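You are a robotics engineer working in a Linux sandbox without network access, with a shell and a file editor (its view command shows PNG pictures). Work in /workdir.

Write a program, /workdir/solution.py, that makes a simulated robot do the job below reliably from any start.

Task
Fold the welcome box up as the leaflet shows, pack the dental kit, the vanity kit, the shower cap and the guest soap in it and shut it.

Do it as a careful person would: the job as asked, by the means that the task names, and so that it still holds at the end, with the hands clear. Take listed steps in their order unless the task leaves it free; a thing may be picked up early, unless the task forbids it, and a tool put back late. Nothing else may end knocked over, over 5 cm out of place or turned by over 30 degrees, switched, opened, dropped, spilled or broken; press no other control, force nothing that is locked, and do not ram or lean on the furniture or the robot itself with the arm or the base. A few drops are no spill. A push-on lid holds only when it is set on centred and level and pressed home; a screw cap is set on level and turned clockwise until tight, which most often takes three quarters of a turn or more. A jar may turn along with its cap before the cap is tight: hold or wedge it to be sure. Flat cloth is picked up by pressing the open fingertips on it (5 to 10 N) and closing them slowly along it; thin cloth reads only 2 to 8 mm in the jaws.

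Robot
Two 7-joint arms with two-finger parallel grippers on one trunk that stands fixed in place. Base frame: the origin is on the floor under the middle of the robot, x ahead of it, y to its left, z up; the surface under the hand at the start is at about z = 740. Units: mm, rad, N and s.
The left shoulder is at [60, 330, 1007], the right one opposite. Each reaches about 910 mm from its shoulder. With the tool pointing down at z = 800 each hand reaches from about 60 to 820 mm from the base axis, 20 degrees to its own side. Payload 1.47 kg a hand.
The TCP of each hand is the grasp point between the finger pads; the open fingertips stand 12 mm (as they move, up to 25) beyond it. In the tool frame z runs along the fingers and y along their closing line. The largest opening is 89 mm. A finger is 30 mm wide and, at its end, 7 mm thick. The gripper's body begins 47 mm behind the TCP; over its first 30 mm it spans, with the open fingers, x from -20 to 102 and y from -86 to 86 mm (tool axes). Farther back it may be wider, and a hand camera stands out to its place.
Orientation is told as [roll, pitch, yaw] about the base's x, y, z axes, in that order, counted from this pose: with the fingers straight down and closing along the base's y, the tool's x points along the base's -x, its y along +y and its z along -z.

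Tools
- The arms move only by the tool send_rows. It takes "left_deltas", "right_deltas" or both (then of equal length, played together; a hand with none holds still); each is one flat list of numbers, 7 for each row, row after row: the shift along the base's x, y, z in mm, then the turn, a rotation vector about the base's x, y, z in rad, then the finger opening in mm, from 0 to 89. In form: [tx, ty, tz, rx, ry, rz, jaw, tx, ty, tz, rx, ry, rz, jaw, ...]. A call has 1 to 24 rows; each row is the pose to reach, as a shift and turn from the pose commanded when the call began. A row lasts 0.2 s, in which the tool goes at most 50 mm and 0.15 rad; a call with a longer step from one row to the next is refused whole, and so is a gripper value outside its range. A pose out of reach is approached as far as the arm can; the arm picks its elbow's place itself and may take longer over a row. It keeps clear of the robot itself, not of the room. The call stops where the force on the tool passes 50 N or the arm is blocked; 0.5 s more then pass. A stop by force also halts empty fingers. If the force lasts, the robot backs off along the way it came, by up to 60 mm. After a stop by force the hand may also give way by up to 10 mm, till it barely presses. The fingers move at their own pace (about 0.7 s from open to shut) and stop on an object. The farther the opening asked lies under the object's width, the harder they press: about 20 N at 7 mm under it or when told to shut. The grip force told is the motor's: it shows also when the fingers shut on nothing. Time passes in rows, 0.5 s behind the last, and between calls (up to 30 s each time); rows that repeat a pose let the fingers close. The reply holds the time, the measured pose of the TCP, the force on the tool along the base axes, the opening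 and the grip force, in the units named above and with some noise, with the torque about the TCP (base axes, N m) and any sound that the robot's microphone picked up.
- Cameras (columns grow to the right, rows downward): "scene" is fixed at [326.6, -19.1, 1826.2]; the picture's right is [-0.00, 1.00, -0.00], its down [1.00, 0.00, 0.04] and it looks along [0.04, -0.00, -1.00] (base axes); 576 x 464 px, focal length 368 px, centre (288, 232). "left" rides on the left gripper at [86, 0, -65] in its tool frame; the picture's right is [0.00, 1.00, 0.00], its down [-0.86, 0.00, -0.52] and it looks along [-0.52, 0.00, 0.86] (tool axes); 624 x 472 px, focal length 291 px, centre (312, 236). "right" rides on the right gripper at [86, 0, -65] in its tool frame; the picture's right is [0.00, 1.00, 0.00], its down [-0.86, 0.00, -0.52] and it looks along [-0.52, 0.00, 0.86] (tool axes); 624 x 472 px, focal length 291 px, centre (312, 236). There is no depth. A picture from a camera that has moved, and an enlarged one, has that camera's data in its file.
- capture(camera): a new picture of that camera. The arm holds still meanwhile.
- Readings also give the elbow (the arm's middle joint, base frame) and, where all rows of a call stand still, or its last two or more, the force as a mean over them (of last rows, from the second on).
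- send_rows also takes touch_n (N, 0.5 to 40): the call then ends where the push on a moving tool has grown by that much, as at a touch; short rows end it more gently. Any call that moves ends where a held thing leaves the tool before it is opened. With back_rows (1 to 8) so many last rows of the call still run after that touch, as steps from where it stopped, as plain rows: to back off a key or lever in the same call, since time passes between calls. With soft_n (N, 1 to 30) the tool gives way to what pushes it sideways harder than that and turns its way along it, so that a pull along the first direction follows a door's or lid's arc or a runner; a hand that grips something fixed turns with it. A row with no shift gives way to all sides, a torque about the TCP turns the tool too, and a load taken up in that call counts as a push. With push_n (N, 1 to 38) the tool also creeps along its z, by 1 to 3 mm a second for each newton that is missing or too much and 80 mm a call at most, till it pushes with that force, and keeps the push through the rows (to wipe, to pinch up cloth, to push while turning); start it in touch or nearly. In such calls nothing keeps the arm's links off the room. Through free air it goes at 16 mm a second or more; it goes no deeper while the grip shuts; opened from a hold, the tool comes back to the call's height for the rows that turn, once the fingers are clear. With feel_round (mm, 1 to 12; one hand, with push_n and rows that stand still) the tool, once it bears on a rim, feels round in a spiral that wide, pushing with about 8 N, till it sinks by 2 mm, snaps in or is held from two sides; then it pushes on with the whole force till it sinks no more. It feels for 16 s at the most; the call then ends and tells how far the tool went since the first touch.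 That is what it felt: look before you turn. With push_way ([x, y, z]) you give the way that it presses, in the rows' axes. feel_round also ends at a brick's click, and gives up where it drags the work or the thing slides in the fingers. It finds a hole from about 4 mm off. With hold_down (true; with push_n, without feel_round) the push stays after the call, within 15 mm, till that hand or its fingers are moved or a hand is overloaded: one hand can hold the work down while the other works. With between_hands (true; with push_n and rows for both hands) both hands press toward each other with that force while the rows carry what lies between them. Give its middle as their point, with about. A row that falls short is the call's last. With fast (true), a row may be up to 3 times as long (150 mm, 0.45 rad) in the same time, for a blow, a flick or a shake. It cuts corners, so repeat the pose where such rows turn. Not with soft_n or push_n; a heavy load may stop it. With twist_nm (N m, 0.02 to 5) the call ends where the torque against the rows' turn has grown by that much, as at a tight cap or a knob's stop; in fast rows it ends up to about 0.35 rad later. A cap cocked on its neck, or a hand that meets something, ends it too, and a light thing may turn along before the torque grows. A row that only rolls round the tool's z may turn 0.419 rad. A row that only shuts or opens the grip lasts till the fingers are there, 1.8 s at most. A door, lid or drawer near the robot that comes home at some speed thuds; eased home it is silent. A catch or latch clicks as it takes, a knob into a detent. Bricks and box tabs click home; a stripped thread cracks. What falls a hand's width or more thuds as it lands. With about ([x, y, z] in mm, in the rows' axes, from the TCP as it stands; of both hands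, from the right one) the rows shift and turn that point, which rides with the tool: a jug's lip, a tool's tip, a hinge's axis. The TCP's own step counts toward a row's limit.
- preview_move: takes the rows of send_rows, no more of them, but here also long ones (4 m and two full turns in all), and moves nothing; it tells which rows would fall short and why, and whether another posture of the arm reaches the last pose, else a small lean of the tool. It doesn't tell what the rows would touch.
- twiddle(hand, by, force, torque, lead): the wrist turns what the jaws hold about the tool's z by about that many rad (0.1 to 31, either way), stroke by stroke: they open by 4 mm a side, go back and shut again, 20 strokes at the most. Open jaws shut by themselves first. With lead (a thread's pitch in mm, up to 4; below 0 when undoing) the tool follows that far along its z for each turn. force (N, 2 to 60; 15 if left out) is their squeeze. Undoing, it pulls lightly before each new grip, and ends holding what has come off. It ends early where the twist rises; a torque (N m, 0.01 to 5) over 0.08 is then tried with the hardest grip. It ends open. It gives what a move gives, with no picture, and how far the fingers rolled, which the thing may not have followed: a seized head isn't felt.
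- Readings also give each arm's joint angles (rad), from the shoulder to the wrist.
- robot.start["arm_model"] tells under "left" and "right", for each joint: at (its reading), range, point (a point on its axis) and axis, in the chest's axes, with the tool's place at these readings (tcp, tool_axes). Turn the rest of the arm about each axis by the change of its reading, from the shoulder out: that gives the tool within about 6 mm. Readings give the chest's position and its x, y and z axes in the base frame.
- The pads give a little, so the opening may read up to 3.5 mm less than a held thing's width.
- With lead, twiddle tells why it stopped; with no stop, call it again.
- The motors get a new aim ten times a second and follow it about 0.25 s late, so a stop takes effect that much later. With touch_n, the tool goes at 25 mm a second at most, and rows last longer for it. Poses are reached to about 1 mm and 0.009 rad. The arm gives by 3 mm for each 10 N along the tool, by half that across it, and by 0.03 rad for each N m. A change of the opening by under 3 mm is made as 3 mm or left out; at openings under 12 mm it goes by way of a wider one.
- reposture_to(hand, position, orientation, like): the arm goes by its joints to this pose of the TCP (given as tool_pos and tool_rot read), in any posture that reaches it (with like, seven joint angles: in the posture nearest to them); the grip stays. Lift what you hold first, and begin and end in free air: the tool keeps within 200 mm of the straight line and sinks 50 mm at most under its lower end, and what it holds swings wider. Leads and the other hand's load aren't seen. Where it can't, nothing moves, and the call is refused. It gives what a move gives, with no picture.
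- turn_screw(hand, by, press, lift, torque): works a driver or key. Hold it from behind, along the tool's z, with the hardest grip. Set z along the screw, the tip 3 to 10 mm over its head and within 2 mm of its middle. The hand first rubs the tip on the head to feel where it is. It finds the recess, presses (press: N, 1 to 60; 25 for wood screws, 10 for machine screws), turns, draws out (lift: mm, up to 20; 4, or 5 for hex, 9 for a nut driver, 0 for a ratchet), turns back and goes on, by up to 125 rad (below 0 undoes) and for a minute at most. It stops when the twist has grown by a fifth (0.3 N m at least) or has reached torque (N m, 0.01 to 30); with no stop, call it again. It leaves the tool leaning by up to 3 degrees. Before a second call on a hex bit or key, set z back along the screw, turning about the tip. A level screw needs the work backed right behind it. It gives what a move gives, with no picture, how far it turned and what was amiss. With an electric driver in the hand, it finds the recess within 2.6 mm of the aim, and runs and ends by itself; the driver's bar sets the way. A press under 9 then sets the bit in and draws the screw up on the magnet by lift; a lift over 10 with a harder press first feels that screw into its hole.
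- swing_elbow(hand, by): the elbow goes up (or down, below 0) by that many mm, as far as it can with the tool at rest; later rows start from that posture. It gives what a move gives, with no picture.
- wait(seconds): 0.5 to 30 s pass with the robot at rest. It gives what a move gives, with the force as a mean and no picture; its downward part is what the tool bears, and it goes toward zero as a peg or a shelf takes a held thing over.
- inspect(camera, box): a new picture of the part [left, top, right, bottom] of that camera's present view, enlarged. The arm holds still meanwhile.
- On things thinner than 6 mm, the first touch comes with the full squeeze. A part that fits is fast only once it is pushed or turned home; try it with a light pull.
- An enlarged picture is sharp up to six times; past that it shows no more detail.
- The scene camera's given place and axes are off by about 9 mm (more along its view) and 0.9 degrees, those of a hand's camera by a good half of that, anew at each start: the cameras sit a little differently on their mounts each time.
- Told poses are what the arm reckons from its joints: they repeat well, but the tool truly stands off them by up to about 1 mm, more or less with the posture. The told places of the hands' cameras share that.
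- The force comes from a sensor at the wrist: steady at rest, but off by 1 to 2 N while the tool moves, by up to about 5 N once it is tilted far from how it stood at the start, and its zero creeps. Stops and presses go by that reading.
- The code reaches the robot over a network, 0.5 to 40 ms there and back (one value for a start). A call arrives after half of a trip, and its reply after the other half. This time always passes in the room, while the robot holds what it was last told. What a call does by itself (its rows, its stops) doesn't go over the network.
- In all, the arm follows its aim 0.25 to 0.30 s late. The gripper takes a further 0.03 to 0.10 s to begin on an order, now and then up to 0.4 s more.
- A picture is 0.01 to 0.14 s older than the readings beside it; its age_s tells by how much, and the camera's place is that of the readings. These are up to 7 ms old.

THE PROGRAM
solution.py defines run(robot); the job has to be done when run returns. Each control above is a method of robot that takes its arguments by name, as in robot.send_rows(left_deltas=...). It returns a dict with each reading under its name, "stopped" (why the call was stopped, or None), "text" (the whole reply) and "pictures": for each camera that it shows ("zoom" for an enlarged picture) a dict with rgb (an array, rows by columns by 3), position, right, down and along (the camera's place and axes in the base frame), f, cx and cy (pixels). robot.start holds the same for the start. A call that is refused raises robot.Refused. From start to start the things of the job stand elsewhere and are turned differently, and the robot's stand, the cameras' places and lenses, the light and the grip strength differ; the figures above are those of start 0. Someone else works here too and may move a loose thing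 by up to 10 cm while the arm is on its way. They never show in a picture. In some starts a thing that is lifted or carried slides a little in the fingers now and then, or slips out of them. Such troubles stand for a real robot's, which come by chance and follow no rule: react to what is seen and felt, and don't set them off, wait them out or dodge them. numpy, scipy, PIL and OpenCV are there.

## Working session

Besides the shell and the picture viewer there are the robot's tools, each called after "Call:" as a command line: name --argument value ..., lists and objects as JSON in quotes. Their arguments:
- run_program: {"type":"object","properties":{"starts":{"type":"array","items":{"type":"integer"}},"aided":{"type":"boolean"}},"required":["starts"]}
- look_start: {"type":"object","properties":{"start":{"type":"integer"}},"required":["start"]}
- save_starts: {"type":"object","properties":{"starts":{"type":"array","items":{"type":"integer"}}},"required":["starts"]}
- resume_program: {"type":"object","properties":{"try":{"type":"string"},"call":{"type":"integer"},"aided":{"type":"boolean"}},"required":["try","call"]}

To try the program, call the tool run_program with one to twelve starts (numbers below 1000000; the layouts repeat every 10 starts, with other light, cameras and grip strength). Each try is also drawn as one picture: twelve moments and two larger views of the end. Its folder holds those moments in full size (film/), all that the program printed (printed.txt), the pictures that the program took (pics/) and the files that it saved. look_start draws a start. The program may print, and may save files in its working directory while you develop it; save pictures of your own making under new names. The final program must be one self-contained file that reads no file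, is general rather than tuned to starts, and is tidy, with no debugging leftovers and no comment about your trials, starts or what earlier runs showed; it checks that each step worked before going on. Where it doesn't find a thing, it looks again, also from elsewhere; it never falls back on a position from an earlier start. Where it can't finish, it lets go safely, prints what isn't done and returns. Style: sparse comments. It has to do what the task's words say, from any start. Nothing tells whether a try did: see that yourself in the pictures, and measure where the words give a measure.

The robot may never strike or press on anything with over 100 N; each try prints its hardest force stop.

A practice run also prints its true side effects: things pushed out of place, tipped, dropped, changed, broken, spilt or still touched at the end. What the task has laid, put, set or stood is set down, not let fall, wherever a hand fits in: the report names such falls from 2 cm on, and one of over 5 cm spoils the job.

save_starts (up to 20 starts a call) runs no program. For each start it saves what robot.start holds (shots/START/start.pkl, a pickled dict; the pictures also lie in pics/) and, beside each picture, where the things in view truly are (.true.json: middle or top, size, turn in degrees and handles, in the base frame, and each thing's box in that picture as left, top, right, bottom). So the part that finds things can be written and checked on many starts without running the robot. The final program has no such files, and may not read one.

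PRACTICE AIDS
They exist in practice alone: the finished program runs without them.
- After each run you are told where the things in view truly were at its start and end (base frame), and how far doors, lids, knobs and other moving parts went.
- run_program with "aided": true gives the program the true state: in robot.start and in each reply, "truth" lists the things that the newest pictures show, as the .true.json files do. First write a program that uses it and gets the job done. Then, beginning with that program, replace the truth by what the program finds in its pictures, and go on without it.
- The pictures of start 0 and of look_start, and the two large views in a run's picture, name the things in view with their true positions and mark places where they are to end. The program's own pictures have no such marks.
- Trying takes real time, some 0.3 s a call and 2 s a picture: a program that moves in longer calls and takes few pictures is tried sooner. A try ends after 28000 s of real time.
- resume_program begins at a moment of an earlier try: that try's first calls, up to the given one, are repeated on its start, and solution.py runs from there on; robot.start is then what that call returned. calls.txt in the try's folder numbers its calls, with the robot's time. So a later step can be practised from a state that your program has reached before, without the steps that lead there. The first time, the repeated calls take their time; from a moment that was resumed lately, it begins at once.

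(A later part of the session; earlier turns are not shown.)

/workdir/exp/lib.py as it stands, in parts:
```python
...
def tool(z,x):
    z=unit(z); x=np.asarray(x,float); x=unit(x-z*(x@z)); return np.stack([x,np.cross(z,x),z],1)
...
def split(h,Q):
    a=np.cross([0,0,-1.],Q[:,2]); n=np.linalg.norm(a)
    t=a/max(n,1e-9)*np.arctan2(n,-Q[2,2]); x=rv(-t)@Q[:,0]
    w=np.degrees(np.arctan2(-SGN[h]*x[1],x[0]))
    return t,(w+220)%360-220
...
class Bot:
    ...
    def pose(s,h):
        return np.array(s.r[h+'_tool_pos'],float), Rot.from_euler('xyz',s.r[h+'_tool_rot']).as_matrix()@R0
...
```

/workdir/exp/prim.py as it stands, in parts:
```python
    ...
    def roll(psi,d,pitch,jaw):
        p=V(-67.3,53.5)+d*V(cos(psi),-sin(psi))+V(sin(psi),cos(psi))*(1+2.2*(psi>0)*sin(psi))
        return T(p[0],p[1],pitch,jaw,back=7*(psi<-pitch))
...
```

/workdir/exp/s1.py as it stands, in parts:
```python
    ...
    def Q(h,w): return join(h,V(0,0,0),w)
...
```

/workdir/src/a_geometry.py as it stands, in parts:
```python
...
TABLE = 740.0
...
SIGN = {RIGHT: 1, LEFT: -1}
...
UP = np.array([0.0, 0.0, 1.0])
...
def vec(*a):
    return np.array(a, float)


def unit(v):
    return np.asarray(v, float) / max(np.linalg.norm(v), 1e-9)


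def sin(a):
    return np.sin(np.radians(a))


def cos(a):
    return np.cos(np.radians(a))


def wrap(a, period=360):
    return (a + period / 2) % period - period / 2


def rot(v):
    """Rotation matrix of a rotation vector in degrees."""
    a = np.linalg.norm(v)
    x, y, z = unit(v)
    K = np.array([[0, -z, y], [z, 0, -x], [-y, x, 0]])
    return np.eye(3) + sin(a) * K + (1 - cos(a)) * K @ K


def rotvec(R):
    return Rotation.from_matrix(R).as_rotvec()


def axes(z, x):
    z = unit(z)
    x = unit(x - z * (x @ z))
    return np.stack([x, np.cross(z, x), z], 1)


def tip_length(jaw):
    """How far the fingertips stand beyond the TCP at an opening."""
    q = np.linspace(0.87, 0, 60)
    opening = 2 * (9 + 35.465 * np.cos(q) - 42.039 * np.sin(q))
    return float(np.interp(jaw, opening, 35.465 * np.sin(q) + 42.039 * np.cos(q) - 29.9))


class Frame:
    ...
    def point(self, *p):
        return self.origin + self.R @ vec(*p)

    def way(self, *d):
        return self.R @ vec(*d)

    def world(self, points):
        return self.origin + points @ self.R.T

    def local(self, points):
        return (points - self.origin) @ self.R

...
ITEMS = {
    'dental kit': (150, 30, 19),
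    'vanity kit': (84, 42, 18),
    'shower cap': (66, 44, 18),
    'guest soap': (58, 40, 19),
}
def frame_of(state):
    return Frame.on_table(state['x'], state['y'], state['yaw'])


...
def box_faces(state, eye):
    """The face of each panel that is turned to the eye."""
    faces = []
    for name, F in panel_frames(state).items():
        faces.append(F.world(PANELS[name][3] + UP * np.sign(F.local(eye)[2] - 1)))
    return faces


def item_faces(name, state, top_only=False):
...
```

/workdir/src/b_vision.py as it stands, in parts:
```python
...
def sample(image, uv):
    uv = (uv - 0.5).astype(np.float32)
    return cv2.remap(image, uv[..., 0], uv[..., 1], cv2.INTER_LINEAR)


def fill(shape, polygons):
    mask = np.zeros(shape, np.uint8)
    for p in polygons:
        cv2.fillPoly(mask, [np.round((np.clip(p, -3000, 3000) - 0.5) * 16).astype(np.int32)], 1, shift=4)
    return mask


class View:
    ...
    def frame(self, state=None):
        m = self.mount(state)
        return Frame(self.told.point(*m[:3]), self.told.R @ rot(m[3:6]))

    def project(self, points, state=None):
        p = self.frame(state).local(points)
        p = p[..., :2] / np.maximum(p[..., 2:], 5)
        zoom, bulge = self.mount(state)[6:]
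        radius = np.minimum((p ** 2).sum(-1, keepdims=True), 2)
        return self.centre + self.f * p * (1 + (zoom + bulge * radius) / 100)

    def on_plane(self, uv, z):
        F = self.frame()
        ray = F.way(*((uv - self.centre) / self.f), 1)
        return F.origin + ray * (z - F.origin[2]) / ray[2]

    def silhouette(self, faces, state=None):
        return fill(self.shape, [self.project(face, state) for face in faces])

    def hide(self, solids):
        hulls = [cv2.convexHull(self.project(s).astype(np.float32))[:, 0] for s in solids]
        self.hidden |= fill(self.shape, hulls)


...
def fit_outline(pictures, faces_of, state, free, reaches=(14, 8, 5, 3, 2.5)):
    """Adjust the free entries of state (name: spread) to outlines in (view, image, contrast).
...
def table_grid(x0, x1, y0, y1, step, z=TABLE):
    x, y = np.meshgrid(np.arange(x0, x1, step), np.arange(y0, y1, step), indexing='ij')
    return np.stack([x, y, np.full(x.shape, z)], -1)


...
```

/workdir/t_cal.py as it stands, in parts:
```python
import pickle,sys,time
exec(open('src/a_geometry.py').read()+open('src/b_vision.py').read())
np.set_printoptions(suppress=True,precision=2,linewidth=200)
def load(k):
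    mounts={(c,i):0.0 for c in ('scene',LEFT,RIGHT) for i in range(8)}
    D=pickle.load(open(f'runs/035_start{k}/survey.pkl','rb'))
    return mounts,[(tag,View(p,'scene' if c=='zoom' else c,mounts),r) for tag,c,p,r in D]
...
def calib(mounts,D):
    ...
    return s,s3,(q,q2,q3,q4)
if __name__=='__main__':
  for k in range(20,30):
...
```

```bash
cd /workdir && for r in 022 023 025 026; do echo == $r; cut -c1-260 runs/${r}_start1/printed.txt | head -42; done
```

```text
== 022
dragged Box(443.0,4.8,-83.4)
dragged Box(434.6,2.4,-78.9)
dragged Box(432.0,1.4,-76.6)
Box(432.0,1.4,-76.6)
Y -60.18769453168264
[57.5] LBE=0 LFE=0 LS=34 | l p=[337.6, 136.7, 771.9] e=[-0.7, 1.4, 0.1] F=[-1.4, 2.7, -0.5] w=0.0
[58.9] LBE=0 LFE=0 LS=73 | l p=[343.7, 112.7, 797.3] e=[0.1, -0.1, 1.5] F=[-0.1, 1.3, -1.3] w=0.0
[61.1] LBE=-3 LFE=-3 LS=139 | l p=[415.7, 72.1, 793.3] e=[0.3, 1.0, 1.8] F=[-0.8, 2.9, 1.4] w=0.0
[69.6] LBE=-5 LFE=-5 LS=140 | l p=[415.5, 71.8, 793.2] e=[0.1, 0.7, 1.7] F=[0.1, 2.2, 1.2] w=0.0
[71.4] rest LBE=-1 LFE=-1 LS=82 | l p=[398.6, 140.8, 828.4] e=[-0.3, 0.0, 0.8] F=[-0.1, -0.1, -0.1] w=0.0
Box(431.4,0.0,-75.8)
dragged Box(484.0,0.4,-85.3)
dragged Box(496.4,0.0,-89.1)
[80.9] LBE=-2 LFE=-2 LS=138 | l p=[442.2, 99.1, 787.9] e=[0.1, 0.1, 1.3] F=[-1.2, 1.0, 1.7] w=70.3
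[82.5] LBE=-1 LFE=-1 LS=132 | l p=[455.8, 88.0, 794.0] e=[0.2, 0.5, 0.9] F=[0.0, 0.9, 0.3] w=17.3
[87.4] rest LBE=-1 LFE=-1 LS=83 | l p=[450.4, 86.5, 824.5] e=[-0.2, 0.2, 0.9] F=[0.0, 0.1, -0.2] w=70.3
[91.9] LBE=-1 LFE=-2 LLW=0 LS=138 | l p=[547.4, 100.9, 788.3] e=[-0.2, 0.3, 1.7] F=[1.0, 1.1, 1.4] w=70.8
[93.7] LBE=-1 LFE=-1 LS=132 | l p=[534.5, 88.7, 794.6] e=[-0.1, -0.0, 1.5] F=[-0.5, 0.8, 0.6] w=17.3
[98.6] rest LBE=-1 LFE=-1 LS=83 | l p=[539.6, 87.1, 825.0] e=[0.0, -0.6, 1.4] F=[0.0, 0.1, -0.2] w=70.3
== 023
[81.3] LBE=-1 LFE=45 LS=82 | l p=[378.8, 76.0, 773.3] e=[0.8, -0.0, -0.5] F=[-0.2, 0.5, 0.0] w=0.0
[83.5] LBE=-1 LFE=156 LS=78 | l p=[463.6, 59.4, 774.5] e=[0.8, -0.8, 0.7] F=[-0.3, -0.2, 0.3] w=0.0
[89.2] rest LBE=-1 LFE=89 LS=78 | l p=[398.4, 55.1, 833.8] e=[0.2, 0.0, -0.0] F=[-0.1, 0.0, -0.2] w=0.0
[93.0] LBE=43 LLW=0 LS=82 | l p=[613.7, 80.6, 773.5] e=[1.3, 1.0, -0.3] F=[0.3, 0.6, 0.1] w=0.0
[95.2] LBE=156 LFE=89 LS=78 | l p=[529.2, 60.9, 774.5] e=[1.0, -0.3, 0.7] F=[0.2, 0.1, -0.1] w=0.0
[100.7] rest LBE=88 LLW=0 LS=78 | l p=[592.8, 57.9, 833.4] e=[-0.1, -0.1, -0.4] F=[0.1, 0.1, -0.2] w=0.0
STOP stopped in row 2 (right hand): the held thing left the tool; the commanded pose is now the measured one
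Box(495.4,0.0,-89.1)
[109.2] RBE=43 RLW=0 RS=83 | r p=[614.2, -76.9, 774.5] e=[0.4, -0.9, 0.7] F=[-0.2, -0.7, 0.3] w=0.0
[111.4] RBE=145 RFE=-1 RS=77 | r p=[535.2, -61.3, 777.4] e=[6.2, -1.1, 3.6] F=[15.7, 4.5, -1.0] w=0.0
[117.1] rest RBE=82 RLW=0 RS=77 | r p=[593.7, -55.1, 834.4] e=[0.1, -0.0, 0.6] F=[-0.4, -0.2, 0.2] w=0.0
[120.8] RBE=82 RFE=47 RS=82 | r p=[379.5, -79.5, 773.9] e=[0.1, 0.1, 0.1] F=[-0.3, -0.2, 0.0] w=0.0
[123.0] RBE=82 RFE=156 RS=79 | r p=[464.3, -61.3, 774.6] e=[0.7, -0.1, 0.8] F=[0.1, 0.0, 0.1] w=0.0
[128.6] rest RBE=82 RFE=89 RS=79 | r p=[398.7, -57.6, 834.1] e=[-0.2, 0.4, 0.3] F=[0.4, -0.5, -0.1] w=0.0
BW=0 FW=-0 IW=0 LBE=88 LFE=89 LS=78 RBE=82 RFE=89 RS=79 WT=0
== 025
[136.1] pinched LS=91 RS=79 | l p=[520.6, 92.4, 772.4] e=[0.6, 0.3, 0.1] F=[-0.1, 0.1, 0.0] w=1.9
[137.3] pressed LS=91 RS=79 | l p=[522.0, 91.6, 772.3] e=[0.0, 0.0, 0.0] F=[-3.7, 2.2, 13.6] w=1.9
Box(495.4,-3.8,-90.3)
[141.0] BW=0 FW=22 IW=9 LFE=89 LS=91 RFE=89 WT=10 | r p=[323.4, -21.6, 797.6] e=[0.5, -0.8, 0.4] F=[-1.0, -0.5, -0.7] w=0.0
[142.0] BW=0 FW=43 IW=8 LFE=89 LS=91 RFE=89 RS=79 WT=9 | r p=[347.1, -21.6, 825.8] e=[0.3, -0.7, 0.1] F=[-0.7, -0.5, -0.6] w=0.0
[143.2] BW=0 FW=73 IW=7 LFE=89 LS=91 RFE=89 RS=79 WT=8 | r p=[392.2, -21.4, 841.5] e=[0.2, -0.2, 0.4] F=[-0.8, -0.6, -0.4] w=0.0
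[144.0] BW=0 FW=83 IW=6 LFE=90 LS=91 RFE=89 RS=79 WT=7 | r p=[407.3, -22.4, 842.8] e=[0.7, -1.1, 0.2] F=[-0.6, -0.8, -0.4] w=0.0
[145.2] -30 BW=0 FW=91 IW=13 LFE=92 LS=91 RFE=98 RS=80 WT=42 | r p=[420.7, -21.5, 823.5] e=[0.8, -0.1, 0.9] F=[-2.0, 0.0, 2.0] w=42.0
[146.1] 0 BW=0 FW=91 IW=12 LFE=94 LS=91 RFE=103 RS=87 WT=73 | r p=[432.4, -22.0, 810.7] e=[1.3, -0.6, 1.0] F=[-0.9, -0.1, 3.1] w=42.7
[147.1] 15 BW=0 FW=90 IW=11 LFE=92 LS=91 RFE=99 RS=91 WT=92 | r p=[434.8, -22.2, 805.3] e=[1.0, -0.8, 1.4] F=[-0.8, -0.1, 2.8] w=37.9
[148.1] 30 BW=0 FW=90 IW=14 LFE=92 LS=91 RFE=94 RS=91 WT=102 | r p=[435.6, -22.0, 799.6] e=[1.0, -0.6, 1.4] F=[0.4, -0.4, 2.2] w=35.5
[149.1] 45 BW=0 FW=91 IW=30 LFE=92 LS=91 RFE=92 RS=91 WT=104 | r p=[437.0, -22.1, 794.1] e=[1.5, -0.7, 1.3] F=[0.6, -0.9, 3.4] w=31.9
[150.1] 60 BW=0 FW=90 IW=45 LFE=92 LS=91 RFE=92 RS=91 WT=103 | r p=[435.9, -22.0, 789.2] e=[1.3, -0.6, 1.1] F=[1.3, -0.5, 3.1] w=25.2
[151.0] 72 BW=0 FW=90 IW=58 LFE=91 LS=91 RFE=92 RS=91 WT=103 | r p=[434.2, -22.1, 786.7] e=[1.5, -0.7, 1.4] F=[2.0, -0.3, 2.7] w=18.7
[152.0] 82 BW=0 FW=90 IW=62 LFE=90 LS=91 RFE=90 RS=91 WT=100 | r p=[433.7, -21.8, 786.4] e=[4.0, -0.4, 3.1] F=[4.3, -0.1, 4.8] w=16.1
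[153.6] shut BW=0 FW=89 IW=69 LFE=90 LS=91 RFE=90 RS=91 WT=96 | r p=[432.9, -21.9, 786.4] e=[4.9, -0.5, 6.0] F=[3.2, -1.5, 10.1] w=14.9
[155.8] open BW=0 FW=89 IW=64 LFE=90 LS=91 RFE=90 RS=91 WT=92 | r p=[432.4, -22.1, 786.8] e=[4.4, -0.7, 6.4] F=[0.8, -0.9, 1.0] w=25.2
[156.9] up BW=0 FW=51 IW=36 LFE=89 LS=91 RFE=89 RS=84 WT=58 | r p=[428.2, -23.0, 850.7] e=[0.2, -1.6, 0.3] F=[0.2, -0.3, 0.1] w=24.7
BW=0 FW=51 IW=36 LBE=88 LFE=89 LLW=0 LS=91 RBE=82 RFE=89 RS=84 WT=58
== 026
Box(498.2,-4.0,-90.0)
[150.1] BW=0 FW=90 IW=45 LFE=92 LS=91 RFE=92 RS=91 WT=103 G=1.0 | r p=[436.1, -22.0, 789.3] e=[0.0, 0.0, 0.0] F=[1.3, -0.5, 3.1] w=25.2
[151.1] a BW=0 FW=90 IW=51 LFE=91 LS=91 RFE=92 RS=91 WT=103 G=0.7 | r p=[438.2, -22.3, 780.9] e=[-1.0, -0.3, -1.1] F=[1.3, -0.3, 1.4] w=25.2
[152.1] b BW=0 FW=90 IW=58 LFE=91 LS=91 RFE=91 RS=91 WT=103 G=1.5 | r p=[436.9, -22.3, 775.8] e=[-0.3, -0.3, -0.3] F=[2.0, 0.1, 2.3] w=21.6
[153.5] 8 BW=0 FW=89 IW=90 LFE=90 LS=91 RFE=90 RS=89 WT=81 G=13.2 | r p=[433.3, -22.5, 775.7] e=[0.6, -0.5, 0.7] F=[1.5, -0.9, 4.8] w=13.2
[154.8] 2 BW=0 FW=90 IW=104 LFE=90 LS=91 RFE=90 RS=89 WT=76 G=10.0 | r p=[430.8, -22.3, 775.2] e=[-1.9, -0.3, 0.2] F=[-1.7, -1.1, 6.0] w=6.5
[156.2] up2 BW=0 FW=90 IW=104 LFE=90 LS=91 RFE=90 RS=89 WT=77 G=10.1 | r p=[430.4, -22.1, 775.2] e=[-0.3, -0.1, -1.7] F=[2.9, 0.2, 0.1] w=6.5
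[157.6] up4 BW=0 FW=90 IW=103 LFE=90 LS=92 RFE=90 RS=89 WT=77 G=9.8 | r p=[430.0, -22.0, 776.0] e=[-0.7, 0.0, -2.9] F=[2.6, 1.2, -2.1] w=6.5
[158.8] open BW=0 FW=90 IW=98 LFE=90 LS=91 RFE=90 RS=89 WT=81 G=0.0 | r p=[429.4, -22.6, 773.5] e=[-1.3, -0.6, -1.4] F=[-0.2, -0.3, 0.2] w=24.7
[159.8] up BW=0 FW=90 IW=98 LFE=90 LS=91 RFE=90 RS=89 WT=82 G=0.0 | r p=[429.7, -22.3, 843.4] e=[-1.0, -0.3, -1.5] F=[-0.2, 0.0, 0.1] w=24.7
```

```bash
cd /workdir && for r in 022 023; do echo == $r; sed -n '/^def run/,$p' runs/${r}_start1/solution.py; done; for r in 027 028 034; do echo == $r; cut -c1-230 runs/${r}_start1/printed.txt | grep -v "^{" | sed 's/T=.*//' | head -40; done
```

```text
== 022
def run(robot):
    b=Bot(robot); b.cap('scene'); edge=360
    lift_off(b,'left')
    sides(b,'left',edge)
    shove(b,'right',Box((edge+135,0),-90),15,hold_down=True); B=boxfit(b)
    fold_ear(b,B,'left',-1)
    fold_ear(b,B,'left',1)
    b.cap('left'); b.cap('right')
== 023
def run(robot):
    b=Bot(robot); b.cap('scene'); edge=360
    B=boxfit(b)
    fold_ear(b,B,'left',-1)
    fold_ear(b,B,'left',1)
    lift_off(b,'right',70)
    travel(b,{'left':hover(hold_pose(B,'left',52,25,0),8),'right':ear_push(B,'right',1,0,gap=16,Z=80)})
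    press(b,'left',18); B=boxfit(b); print(B)
    fold_ear(b,B,'right',1)
    fold_ear(b,B,'right',-1)
    print(ang(b)); b.cap('right')
== 027
Box(497.6,-8.0,-89.8)
[164.6]  BW=-0 FW=90 IW=97 LBE=88 LLW=0 RBE=82 W
[170.4] pinched BW=0 FW=90 IW=98 LBE=88 RBE=82 W
[172.0] tilted BW=-3 FW=90 IW=98 LBE=88 RBE=82 W
[176.4] beside BW=-3 FW=90 IW=98 LBE=88 RLW=0 W
[179.4] wing pinched FW=90 IW=98 LBE=88 L=-0 RBE=82 RLW=-0 W
[181.2] 45 FW=90 IW=98 LBE=88 L=4 RBE=86 RLW=0 W
[182.9] 90 FW=90 IW=98 LBE=90 L=5 RBE=89 RLW=-1 W
Box(496.4,-9.0,-90.9)
[186.5] held FW=90 IW=98 LBE=90 L=5 RBE=89 RLW=-1 W
== 028
[190.7] deep L=1 LF=0 RBE=90 RLW=-4 
[192.9] free L=6 LF=0 RBE=89 RLW=-5 
Box(491.9,-5.2,-90.5)
[200.9] beside BW=82 LBE=89 LLW=0 L=7 LF=0 RBE=89 RLW=-4 
[202.4] 30 BW=82 LBE=89 LLW=21 L=8 LF=0 RBE=89 RLW=-1 
[203.8] 90 BW=82 LBE=89 LLW=84 L=8 LF=0 RBE=89 RLW=-2 
[205.0] 135 BW=82 LBE=89 LLW=132 L=8 LF=0 RBE=89 RLW=-3 
[205.8] in BW=82 LBE=89 LLW=143 L=8 LF=0 RBE=89 RLW=-4 
[207.4] crushed BW=82 LBE=89 LLW=172 L=8 LF=0 RBE=89 RLW=-4 
[207.4]  BW=82 LBE=89 LLW=172 L=8 LF=0 RBE=89 RLW=-4 
[210.6] right off BW=81 LBE=89 LLW=172 L=8 LF=0 RBE=89 RLW=-1 
[212.4] beside BW=81 LBE=89 LLW=172 L=8 LF=0 RBE=89 RLW=-1 
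[214.0] 30 BW=82 LBE=89 LLW=172 L=8 LF=0 RBE=89 RLW=16 
[215.4] 90 BW=80 LBE=89 LLW=172 L=9 LF=0 RBE=89 RLW=76 
[216.6] 135 BW=80 LBE=89 LLW=172 L=9 LF=0 RBE=89 RLW=124 
[217.5] in BW=80 LBE=89 LLW=172 L=9 LF=0 RBE=89 RLW=136 
[219.1] crushed BW=80 LBE=89 LLW=172 L=9 LF=0 RBE=89 RLW=172 
[219.1]  BW=80 LBE=89 LLW=172 L=9 LF=0 RBE=89 RLW=172 
[222.5] right off BW=81 LBE=89 LLW=172 L=8 LF=0 RBE=89 RLW=91 
[231.7] flap 90 BW=80 LBE=89 LLW=172 L=9 LF=90 RBE=89 RLW=91 
[233.5] flap 168 BW=79 LBE=89 LLW=172 L=10 LF=156 RBE=89 RLW=91 
[241.0] flap rest BW=80 LBE=89 LLW=172 L=9 LF=92 RBE=89 RLW=91 
== 034
[236.0] flap BW=80 LLW=172 L=9 LF=54 RLW=91 | l p=[566.3, 75.2, 871.8] e=[0.1, -0.4, 0.1] F=[-0.5, 0.0, 0.3] w=7.2 | r p=[519.6, -300.2, 999.2] e=[-0.4, -0.2, -0.8] F=[-0.3, -0.4, -0.1] w=0.0
[241.4] free BW=37 LLW=104 L=0 LF=54 RLW=91 | l p=[647.2, 162.9, 848.3] e=[0.4, -0.6, -0.0] F=[-0.5, -0.5, 0.3] w=60.0 | r p=[519.7, -300.2, 999.1] e=[-0.3, -0.2, -0.9] F=[0.0, -0.2, 0.0] w=0.0
Box(495.3,-11.0,-91.6)
[249.0] held BW=37 LLW=104 | l p=[429.8, 53.1, 791.9] e=[0.2, -0.1, -0.2] F=[-0.5, 0.1, 0.3] w=6.7 | r p=[519.6, -300.1, 999.1] e=[-0.4, -0.1, -0.9] F=[-0.3, -0.1, 0.2] w=0.0
Box(494.8,-11.8,-91.9)
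[253.9] under BW=37 L=-0 LF=54 RLW=91 | l p=[429.6, 52.8, 792.0] e=[0.0, -0.4, -0.1] F=[-0.3, 0.0, 0.3] w=6.7 | r p=[714.1, -94.0, 806.7] e=[0.6, -0.4, 0.3] F=[0.1, -1.8, 0.8] w=0.0
[255.5] up BW=77 L=4 LF=54 RLW=91 | l p=[429.9, 52.9, 791.8] e=[0.3, -0.3, -0.3] F=[-0.6, 0.2, 0.0] w=6.7 | r p=[607.8, -90.6, 898.0] e=[-0.7, 0.0, -0.9] F=[-0.1, -1.3, 0.4] w=0.0
[257.1] open BW=86 LLW=103 L=5 LF=54 RLW=91 | l p=[429.8, 52.9, 791.9] e=[0.2, -0.3, -0.2] F=[-0.6, 0.0, -0.2] w=6.7 | r p=[569.4, -87.7, 926.1] e=[0.1, -0.1, 0.4] F=[0.4, -1.3, 0.4] w=52.8
[259.9] 27 LLW=104 L=26 LF=81 RLW=91 | l p=[429.7, 53.0, 791.7] e=[0.1, -0.2, -0.4] F=[-1.6, 0.4, -0.1] w=6.7 | r p=[503.8, -87.0, 908.7] e=[0.5, -0.1, 0.2] F=[1.4, -1.3, 3.2] w=42.5
Box(494.6,-12.1,-92.0)
[262.9] let go BW=90 LLW=103 L=26 LF=81 RLW=91 | l p=[380.0, 153.0, 882.3] e=[0.1, 0.1, -0.3] F=[-0.3, -0.2, 0.0] w=24.5 | r p=[503.6, -86.6, 908.1] e=[0.3, 0.3, -0.4] F=[-0.2, -1.6, 1.6] w=42.5
Box(494.2,-12.0,-91.7)
[265.8] 62 BW=90 LLW=103 L=63 LF=71 RLW=91 | l p=[380.4, 152.5, 882.4] e=[0.5, -0.4, -0.2] F=[-0.2, 0.0, 0.0] w=24.5 | r p=[448.1, -85.6, 853.4] e=[0.6, -0.3, -0.1] F=[-0.1, -0.6, 1.2] w=42.0
Box(498.8,-11.8,-91.2)
[268.8] stop BW=90 LLW=103 L=63 LF=72 RLW=91 | l p=[581.3, -3.3, 789.4] e=[1.2, 0.1, 0.1] F=[1.2, 0.6, -0.2] w=0.0 | r p=[447.7, -85.7, 853.3] e=[0.2, -0.4, -0.2] F=[-1.0, -1.7, 1.4] w=42.5
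Box(495.4,-11.0,-89.1)
[270.1] 154 BW=86 LLW=103 L=72 LF=74 RLW=91 | l p=[580.8, -3.0, 789.1] e=[0.7, 0.4, -0.2] F=[0.7, 0.7, -0.5] w=0.0 | r p=[446.6, -86.0, 847.9] e=[0.2, -0.3, 0.6] F=[-1.0, -1.3, 1.4] w=38.4
Box(492.8,-12.0,-88.2)
[271.2] 156 BW=86 LLW=103 L=74 LF=96 RLW=91 | l p=[581.2, -3.0, 789.2] e=[1.1, 0.4, -0.1] F=[1.7, 1.2, -0.5] w=0.0 | r p=[446.5, -87.0, 841.1] e=[-0.0, -0.8, -0.1] F=[-1.9, -2.0, 1.1] w=32.9
Box(493.4,-12.5,-87.9)
[272.2] 160 BW=87 LLW=103 L=77 LF=100 RLW=91 | l p=[581.0, -3.2, 789.3] e=[0.9, 0.2, 0.0] F=[2.0, 1.0, -0.8] w=0.0 | r p=[443.5, -86.8, 832.9] e=[-0.2, -0.6, 0.0] F=[-2.4, -2.0, 1.4] w=32.9
Box(493.4,-12.8,-87.9)
[273.2] 164 BW=87 LLW=103 L=79 LF=98 RLW=91 | l p=[580.8, -3.4, 789.3] e=[0.7, 0.0, 0.0] F=[1.7, 0.9, -0.5] w=0.0 | r p=[441.9, -86.9, 827.0] e=[-0.4, -0.6, -0.4] F=[-2.0, -2.2, 1.2] w=30.0
Box(493.4,-12.8,-87.9)
[274.9] rolled BW=87 LLW=103 L=82 LF=94 RLW=91 | l p=[580.5, -3.7, 789.1] e=[0.4, -0.3, -0.2] F=[-0.1, -0.1, 0.0] w=0.0 | r p=[436.4, -83.9, 829.4] e=[0.0, 0.3, -0.2] F=[-0.4, -0.8, 0.9] w=49.2
[277.1] r off BW=87 LLW=103 L=82 LF=94 RLW=91 | l p=[580.5, -3.7, 789.2] e=[0.4, -0.3, -0.1] F=[-0.1, 0.0, 0.0] w=0.0 | r p=[433.7, -184.9, 855.3] e=[0.2, -0.7, 0.7] F=[0.0, -0.9, 0.2] w=49.2
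[279.1] on lid BW=87 LLW=103 L=83 LF=94 RLW=91 | l p=[466.0, 3.5, 839.7] e=[0.3, -0.6, 0.7] F=[-0.2, -0.1, -0.1] w=0.0 | r p=[433.7, -184.2, 855.1] e=[0.2, -0.0, 0.5] F=[0.1, -0.9, 0.7] w=49.2
[280.2] 60 BW=88 LLW=103 L=91 LF=89 RLW=91 | l p=[466.3, 3.9, 823.8] e=[0.6, -0.2, -0.2] F=[-0.2, 0.0, 0.3] w=0.0 | r p=[433.8, -184.5, 855.0] e=[0.3, -0.3, 0.4] F=[0.0, -1.0, 0.5] w=49.2
[281.2] 55 BW=88 LLW=103 L=93 LF=87 RLW=91 | l p=[466.7, 3.8, 819.4] e=[1.0, -0.3, 0.4] F=[-0.4, 0.1, 1.1] w=0.0 | r p=[433.8, -184.5, 855.0] e=[0.3, -0.3, 0.4] F=[0.0, -1.1, 0.8] w=49.2
[282.2] 50 BW=88 LLW=103 L=95 LF=85 RLW=91 | l p=[466.6, 3.7, 815.8] e=[0.9, -0.4, 1.8] F=[-1.0, 0.6, 3.7] w=0.0 | r p=[433.7, -184.5, 855.0] e=[0.2, -0.3, 0.4] F=[0.0, -0.9, 0.6] w=49.2
[289.4] 15 BW=88 LLW=103 L=95 LF=85 RLW=91 | l p=[466.3, 4.0, 829.5] e=[0.6, -0.1, 0.5] F=[-0.2, 0.1, 0.0] w=0.0 | r p=[433.8, -184.5, 855.0] e=[0.3, -0.3, 0.4] F=[0.1, -0.9, 0.8] w=49.2
[294.4] off BW=88 LLW=103 L=95 LF=85 RLW=91 | l p=[466.0, 4.0, 909.1] e=[0.3, -0.1, 0.1] F=[-0.3, 0.0, 0.0] w=0.0 | r p=[433.8, -184.5, 855.0] e=[0.3, -0.3, 0.4] F=[0.0, -0.8, 0.9] w=49.2
```

```bash
cd /workdir && cat > t_col.py <<'E'
exec(open('t_cal.py').read().split("if __name__")[0])
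from collections import defaultdict
C=defaultdict(list)
for k in range(20,30):
    mounts,D=load(k); s,s3,q=calib(mounts,D)
    T={x['name']:x for d in D for x in d[2]['truth']}
    for t,v,r in D:
        uv=v.project(table_grid(400,800,-500,500,20)).reshape(-1,2); ok=(uv>0).all(1)&(uv<vec(*v.shape[::-1])).all(1)
        px=sample(v.rgb,uv[ok][:,None])[:,0]; ch=px/px.sum(1,keepdims=True)
        grey=(np.abs(ch-1/3).max(1)<0.07)&(px.sum(1)>120)
        tab=np.median(px[grey],0); C['table'].append(np.r_[np.log(tab/tab.mean()),tab.mean()/100])
        for n in ITEMS:
            st=dict(x=T[n]['centre'][0],y=T[n]['centre'][1],yaw=T[n]['yaw'],z=0)
            m=cv2.erode(v.silhouette(item_faces(n,st,True)),np.ones((3,3)))>0
            if m.sum()>60 and (t in('park','zoom') or t=='side' and T[n]['centre'][1]*SIGN[v.camera]<0):
                c=np.log(np.percentile(v.rgb[m],60,0)/tab); C[n].append(np.r_[c[0]-c[1],c[2]-c[1],c.mean()])
for n,c in C.items(): c=np.array(c); print(n,len(c),np.percentile(c,[0,5,50,95,100],0).T.round(2).tolist())
E
python3 t_col.py
```

```text
table 130 [[0.02, 0.03, 0.08, 0.12, 0.15], [-0.0, 0.0, 0.01, 0.03, 0.04], [-0.19, -0.16, -0.1, -0.05, -0.04], [0.83, 0.97, 1.17, 1.32, 1.58]]
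dental kit 29 [[-0.01, -0.0, 0.01, 0.01, 0.01], [-0.02, -0.02, -0.01, 0.0, 0.01], [0.34, 0.37, 0.47, 0.51, 0.54]]
vanity kit 30 [[-0.22, -0.22, -0.2, -0.19, -0.19], [-0.23, -0.23, -0.2, -0.18, -0.16], [-0.07, 0.0, 0.11, 0.2, 0.26]]
shower cap 30 [[0.28, 0.28, 0.31, 0.33, 0.34], [0.06, 0.07, 0.08, 0.08, 0.09], [-0.05, 0.05, 0.14, 0.19, 0.2]]
guest soap 29 [[0.15, 0.16, 0.17, 0.18, 0.19], [-0.73, -0.71, -0.65, -0.58, -0.55], [-0.24, -0.1, 0.01, 0.06, 0.09]]
```

```bash
cd /workdir && python3 - <<'E'
b=open('src/b_vision.py').read()
b=b.replace("""    def on_plane(self, uv, z):
        F = self.frame()
        ray = F.way(*((uv - self.centre) / self.f), 1)
        return F.origin + ray * (z - F.origin[2]) / ray[2]

""","")
b=b.replace("""        hulls = [cv2.convexHull(self.project(s).astype(np.float32))[:, 0] for s in solids]
        self.hidden |= fill(self.shape, hulls)
""","""        ahead = [s for s in solids if self.frame().local(s)[:, 2].min() > 5]
        self.hidden |= fill(self.shape, [cv2.convexHull(self.project(s).astype(np.float32))[:, 0]
                                         for s in ahead])

    def tints(self):
        \"\"\"Log red/green, blue/green and brightness, each against the bare table.\"\"\"
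        uv = self.project(table_grid(380, 800, -500, 500, 10))
        colours = sample(self.rgb, uv)[sample(1 - self.hidden, uv) > 0]
        total = colours.sum(1)
        grey = (np.abs(colours - total[:, None] / 3).max(1) < 0.06 * total) & (total > 150)
        table = np.median(colours[grey], 0) if grey.any() else vec(125, 117, 107)
        r, g, b = cv2.split(np.log((cv2.GaussianBlur(self.rgb, (0, 0), 0.8) + 4) / (table + 4)))
        return r - g, b - g, g
""")
b+='''
def mismatch(views, state):
    """Area, in mm^2, over which the model's silhouette and the card in the pictures differ."""
    area = 0
    for view in views:
        eye = view.frame().origin
        wrong = (view.silhouette(box_faces(state, eye)) ^ view.is_card) & (1 - view.hidden)
        area += cv2.countNonZero(wrong) * (np.linalg.norm(eye - frame_of(state).origin) / view.f) ** 2
    return area


def find_edge(views, box):
    """The table's near edge as (x at y = 0, slope), from views that look back at the robot."""
    xs, slopes = np.arange(220, 470.0), np.arange(-0.12, 0.121, 0.005)
    total = np.zeros((len(slopes), len(xs)))
    for view in views:
        card = view.silhouette(box_faces(box, view.frame().origin))
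        clear = 1 - cv2.dilate(view.hidden | card, np.ones((9, 9), np.uint8))
        image = np.log(cv2.GaussianBlur(view.rgb, (0, 0), 1) + 10)
        for i, slope in enumerate(slopes):
            grid = table_grid(xs[0] - 2, xs[-1] + 3, -480, 480, 1)[:, ::8]
            grid[..., 0] += slope * grid[..., 1]
            uv = view.project(grid)
            colour, seen = sample(image, uv), sample(clear, uv)
            step = colour[4:] - colour[:-4]
            step = np.abs(step.mean(2)) + 2 * np.abs(step[..., 0] - step[..., 1])
            seen = seen[4:] * seen[:-4]
            strength = (np.tanh(step / 0.15) * seen).sum(1) / np.maximum(seen.sum(1), 15)
            total[i] += np.log(strength + 0.08)
    i, j = np.unravel_index(total.argmax(), total.shape)
    return xs[j], slopes[i], np.exp(total[i, j] / len(views)) - 0.08


TINTS = {'vanity kit': (-0.2, -0.2), 'shower cap': (0.31, 0.08), 'guest soap': (0.17, -0.65)}


def item_likeness(view, name):
    red, blue, light = view.tints()
    if name in TINTS:
        tint = (red + 1j * blue) / complex(*TINTS[name])
        like = np.clip(np.abs(tint) * 1.6 - 0.3, 0, 1) * np.clip(2 - np.abs(np.angle(tint)) / 0.28, 0, 1)
        return (like * (light > -1.3)).astype(np.float32)
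    return (np.clip((light - 0.05) / 0.3, 0, 1) * (np.hypot(red, blue) < 0.16)).astype(np.float32)


def find_item(view, name, region, z=0.0):
    """Pose of an item lying at height z within (x0, x1, y0, y1), or None."""
    length, width, height = ITEMS[name]
    like = item_likeness(view, name)
    step, rim = 3, 96
    x0, x1, y0, y1 = region
    grid = table_grid(x0 - rim, x1 + rim, y0 - rim, y1 + rim, step, TABLE + z + height)
    seen = sample(like * (1 - view.hidden), view.project(grid))
    offsets = table_grid(-rim, rim + 1, -rim, rim + 1, step, 0)
    best = 0.42, None
    for yaw in np.arange(0, 180, 7.5):
        outside = (np.abs(offsets @ rot((0, 0, yaw)))[..., :2] - (length / 2, width / 2)).max(-1)
        body, band = outside < 0, (outside > 3) & (outside < 15)
        score = cv2.filter2D(seen, -1, body / body.sum() - band / band.sum())
        score = score[rim // step:-rim // step, rim // step:-rim // step]
        i, j = np.unravel_index(score.argmax(), score.shape)
        if score[i, j] > best[0]:
            best = score[i, j], {'x': x0 + i * step, 'y': y0 + j * step, 'yaw': yaw, 'z': z}
    if best[1] is None:
        return None
    item, share = fit_outline([(view, like, 0.25)], lambda s, eye: item_faces(name, s, name not in TINTS),
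                              best[1], {'x': 10, 'y': 10, 'yaw': 15}, reaches=(10, 7, 4, 3))
    return {**item, 'share': share, 'score': best[0]}

'''
open('src/b_vision.py','w').write(b)
E
cat > src/c_arms.py <<'E'

# ---------------------------------------------------------------- arms

def split_turn(hand, Q):
    """Tilt of the tool from the vertical (a rotation vector) and its roll."""
    axis = np.cross(-UP, Q[:, 2])
    tilt = unit(axis) * np.degrees(np.arctan2(np.linalg.norm(axis), -Q[2, 2]))
    x = rot(-tilt) @ Q[:, 0]
    return tilt, wrap(np.degrees(np.arctan2(-SIGN[hand] * x[1], x[0])) + 40) - 40


def join_turn(hand, tilt, roll):
    return rot(tilt) @ axes(-UP, vec(cos(roll), -SIGN[hand] * sin(roll), 0))


def upright(hand, position, roll, jaw=89):
    return vec(*position), join_turn(hand, np.zeros(3), roll), jaw


def moved(pose, shift=(0, 0, 0), jaw=None):
    return pose[0] + shift, pose[1], pose[2] if jaw is None else jaw


def rows_between(hand, start, goal, step=45, least=1):
    (tilt0, roll0), (tilt1, roll1) = split_turn(hand, start[1]), split_turn(hand, goal[1])
    turn = np.hypot(np.linalg.norm(tilt1 - tilt0), roll1 - roll0)
    n = int(np.ceil(max(least, np.linalg.norm(goal[0] - start[0]) / step, turn / 7.8)))
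    while True:
        rows = [(start[0] + (goal[0] - start[0]) * t,
                 join_turn(hand, tilt0 + (tilt1 - tilt0) * t, roll0 + (roll1 - roll0) * t), goal[2])
                for t in np.arange(1, n + 1) / n]
        if all(np.linalg.norm(rotvec(b[1] @ a[1].T)) < 0.148 for a, b in zip([start] + rows, rows)):
            return rows
        n += 1


def corners(xs, ys, zs):
    return np.array([(x, y, z) for x in xs for y in ys for z in zs], float)


def arm_solids(tool, jaw, elbow):
    """Convex pieces that enclose an arm, for masking it out of pictures."""
    tip = tip_length(jaw)
    solids = [np.vstack([corners((-17, 17), s * vec(jaw / 2 - 2, jaw / 2 + 14), [tip + 2]),
                         corners((-17, 17), s * vec(jaw / 2 - 2, jaw / 2 + 34), [tip - 62])]) for s in (-1, 1)]
    solids.append(corners((-22, 22), (-jaw / 2 - 40, jaw / 2 + 40), (tip - 58, -75)))
    solids += [corners((-42, 42), (-55, 55), (-75, -170)), corners((20, 105), (-22, 22), (-45, -130)),
               corners((-60, 60), (-60, 60), (-170, -310))]
    ball = corners(*[(-70, 70)] * 3)
    return [tool.world(s) for s in solids] + [np.vstack([ball + tool.point(0, 0, -280), ball + elbow])]


E
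cat > t_item.py <<'E'
exec(open('t_cal.py').read().split("if __name__")[0]+open('src/c_arms.py').read())
def toolf(r,h): return Frame(vec(*r[h+'_tool_pos']),Rotation.from_euler('xyz',r[h+'_tool_rot']).as_matrix()@np.diag([-1.,1,-1]))
ims=[]
for k in range(20,30):
    mounts,D=load(k)
    for t,v,r in D:
        for h in SIGN:
            S=arm_solids(toolf(r,h),r[h+'_gripper_width'],vec(*r[h+'_elbow'])); v.hide(S[:3] if h==v.camera else S)
    s,s3,q=calib(mounts,D); t0=time.time()
    e=find_edge([v for t,v,r in D if t in('edge',)],s3); e2=find_edge([v for t,v,r in D if t in('edge','blank10','side','park')],s3)
    print(k,np.array(q),np.array(e),np.array(e2),round(time.time()-t0,1))
    T={x['name']:x for d in D for x in d[2]['truth']}
    for n in ITEMS:
        o='   '+n[:4]
        for t,v,r in D:
            if t=='park' or t=='side' and T[n]['centre'][1]*SIGN[v.camera]<0:
                f=find_item(v,n,(e[0],e[0]+480,-580,580))
                o+=f' | {t} '+(str(vec(f['x']-T[n]['centre'][0],f['y']-T[n]['centre'][1],wrap(f['yaw']-T[n]['yaw'],180)).round(1))+f" {f['score']:.2f} {f['share']:.2f}" if f else 'none')
        print(o)
    if k in(22,25):
        for t,v,r in D[:6]: ims.append(cv2.resize((v.rgb*(1-0.6*v.hidden[...,None]*vec(0,1,1))+v.hidden[...,None]*vec(40,0,0)).clip(0,255).astype(np.uint8)[...,::-1],(300,230)))
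cv2.imwrite('tmp/m.png',np.vstack([np.hstack(ims[i:i+6]) for i in (0,6)]))
E
python3 t_item.py
```

```text
20 [0.69 0.41 1.   1.  ] [220.     0.01   0.95] [277.     0.     0.66] 3.5
   dent | park [0.4 1.5 0.1] 0.87 1.00 | side [0.1 0.6 0.1] 0.85 1.00
   vani | park [1.5 1.  0.1] 0.98 0.53 | side [0.9 0.9 0.5] 1.00 1.00
   show | park [-0.1  0.4  0.7] 0.89 0.56 | side [0.4 0.8 0.2] 0.96 1.00
   gues | park [0.2 0.6 3.5] 0.91 0.43 | side [ 0.9  2.2 -0.1] 0.89 0.88
21 [1.   0.23 0.94 1.  ] [220.    -0.     0.95] [377.     0.     0.66] 2.9
   dent | park [ 0.  -0.9 -0. ] 0.90 1.00 | side [ 1.  -0.6 -0.1] 0.84 1.00
   vani | park [ 1.3 -0.5 -0.3] 0.96 0.73 | side [ 2.2 -0.1 -0.2] 0.97 0.69
   show | park [ 0.8 -0.8  0.9] 0.95 0.66 | side [ 1.1 -1.5  0.7] 0.91 0.89
   gues | park [ 0.9 -0.1 -0.7] 0.94 0.60 | side [ 0.7  0.7 -1.4] 0.90 0.74
22 [0.43 0.32 0.99 1.  ] [220.     0.     0.92] [325.     0.     0.56] 3.8
   dent | park [-1.4  0.8  0.5] 0.91 1.00 | side [-0.9  0.5  0.4] 0.79 1.00
   vani | park [-0.7 -0.3  0.4] 0.98 0.83 | side [-1.2  1.5  0.4] 0.90 0.97
   show | park [-0.1  2.8  0.6] 0.88 0.69 | side [ 0.4 -0.6  0.3] 0.96 0.92
   gues | park [-0.9  0.4  0.5] 0.91 0.79 | side [ 0.3 -0.2 -0. ] 0.98 0.93
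23 [0.8  0.19 0.93 1.  ] [220.     0.01   0.93] [326.     0.01   0.78] 2.5
   dent | park [-1.4 -0.5 -0.5] 0.90 0.97 | side [-1.6 -0.7 -0.7] 0.89 1.00
   vani | park [-0.7 -1.   0. ] 0.98 0.54 | side [-0.6 -1.2 -0.2] 1.00 1.00
   show | park [ 2.2  0.1 -0.2] 0.94 0.71 | side [ 1.8 -0.8 -0.6] 0.96 0.97
   gues | park [ 2.  -1.8 -0.7] 0.92 0.79 | side [ 2.4 -1.3 -0.6] 0.91 0.77
24 [0.42 0.27 0.99 1.  ] [220.     0.     0.91] [276.     0.     0.82] 2.8
   dent | park [-1.3  2.5 -0.1] 0.82 0.79 | side [-1.1  0.8  0.3] 0.71 1.00
   vani | park [-0.1  0.4 -0. ] 0.96 0.57 | side [-0.7  1.  -0.2] 0.97 0.79
   show | park [-0.1  1.2  0.1] 0.96 0.85 | side [-0.   0.5 -0.1] 0.96 0.99
   gues | park [-0.3  0.5 -0.7] 0.94 0.81 | side [-1.   0.5 -0.8] 0.97 0.90
25 [1.   0.29 0.99 1.  ] [220.     0.     0.93] [327.    -0.     0.62] 2.6
   dent | park [ 1.8 -1.   0.6] 0.88 1.00 | side [-1.  -1.6  0.5] 0.92 1.00
   vani | park [ 2.3  0.4 -0.2] 0.95 0.67 | side [-0.3  0.2  0.3] 0.89 0.97
   show | park [-0.9 -0.   1. ] 0.95 0.56 | side [ 0.3 -0.4  0.7] 0.98 0.77
   gues | park [ 0.7 -0.6  0.5] 0.92 0.80 | side [ 0.4 -0.1 -0. ] 0.96 0.94
26 [0.53 0.29 0.95 1.  ] [220.     0.01   0.94] [377.     0.01   0.67] 3.0
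   dent | park [-1.3 -1.5 -0.3] 0.91 1.00 | side [-0.6 -2.2 -0.1] 0.78 1.00
   vani | park [-0.8 -1.2  0.1] 0.93 0.82 | side [ 0.5 -1.5 -0.1] 0.97 0.98
   show | park [ 1.5 -0.7  0.5] 0.97 0.46 | side [2.4 0.  0.2] 0.88 0.86
   gues | park [ 1.8  0.2 -0.2] 0.95 0.93 | side [ 2.3  0.7 -0.4] 0.95 0.95
27 [0.69 0.22 0.97 1.  ] [220.     0.01   0.96] [327.     0.01   0.66] 4.0
   dent | park [-0.4 -0.3 -0.4] 0.90 1.00 | side [-1.3 -0.1 -0.6] 0.90 1.00
   vani | park [ 0.4 -0.3 -0.1] 0.96 0.59 | side [ 0.3 -0.6 -0.1] 0.97 0.82
   show | park [ 2.1  0.4 -0.8] 0.94 0.67 | side [ 0.1 -0.  -0.6] 0.93 0.74
   gues | park [ 3.5  0.3 -1. ] 0.93 0.45 | side [0.3 1.7 0.1] 0.94 0.91
28 [0.41 0.5  0.95 0.97] [222.    -0.     0.93] [377.    -0.     0.52] 3.2
   dent | park [ 1.6 -1.8  0.2] 0.91 1.00 | side [-1.9 -2.7  0.9] 0.94 0.93
   vani | park none | side none
   show | park [-1.6 -0.1  1.8] 0.95 0.58 | side [-0.3  0.6  0. ] 0.96 0.99
   gues | park [-1.1 -1.3 -0.6] 0.96 0.45 | side [-0.3  1.3  0.5] 0.95 0.87
29 [0.91 0.32 1.   1.  ] [220.     0.     0.88] [376.    -0.     0.61] 2.2
   dent | park [1.6 1.1 0.8] 0.89 0.91 | side [0.4 1.9 1. ] 0.73 1.00
   vani | park [ 1.9 -0.1 -0.3] 0.93 0.81 | side [-0.3  1.   0.2] 0.93 0.83
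   show | park [-2.5 -0.  -0. ] 0.92 0.58 | side [-0.9 -0.6  0.1] 0.97 0.96
   gues | park [-2.  -0.2  0.3] 0.92 0.80 | side [-0.5  1.3  0.2] 0.96 0.98
```

View /workdir/tmp/m.png

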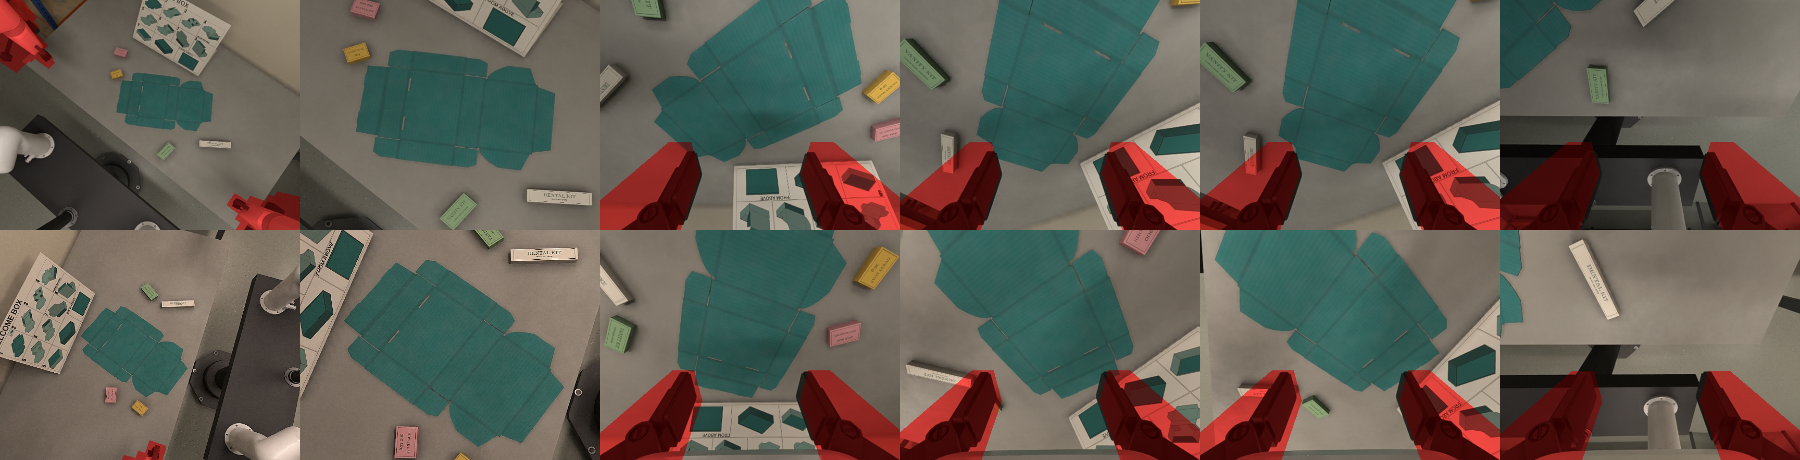

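```bash
cd /workdir && cat > t_edge.py <<'E'
exec(open('t_item.py').read().split("ims=[]")[0])
def prep(k):
    mounts,D=load(k)
    for t,v,r in D:
        for h in SIGN:
            S=arm_solids(toolf(r,h),r[h+'_gripper_width'],vec(*r[h+'_elbow'])); v.hide(S[:3] if h==v.camera else S)
    s,s3,q=calib(mounts,D); return D,s3
if __name__=='__main__':
  rows=[]
  for k in (21,24,27):
    D,s3=prep(k); e=find_edge([v for t,v,r in D if t in('edge','blank10','side','park')],s3); ims=[]
    for t,v,r in D:
        if t=='edge' or t=='park':
            im=sample(v.rgb,v.project(table_grid(150,480,-480,480,1.5))).clip(0,255).astype(np.uint8)[...,::-1].copy()
            for y in range(-480,480,120): cv2.circle(im,(int((y+480)/1.5),int((e[0]+e[1]*y-150)/1.5)),2,(0,0,255),-1)
            cv2.putText(im,f'{k} {t} {e[0]}',(4,16),0,0.5,(0,255,255),1); ims.append(im)
    rows.append(np.hstack(ims))
  cv2.imwrite('tmp/m.png',np.vstack(rows))
E
python3 t_edge.py
```

```text
(no output)
```

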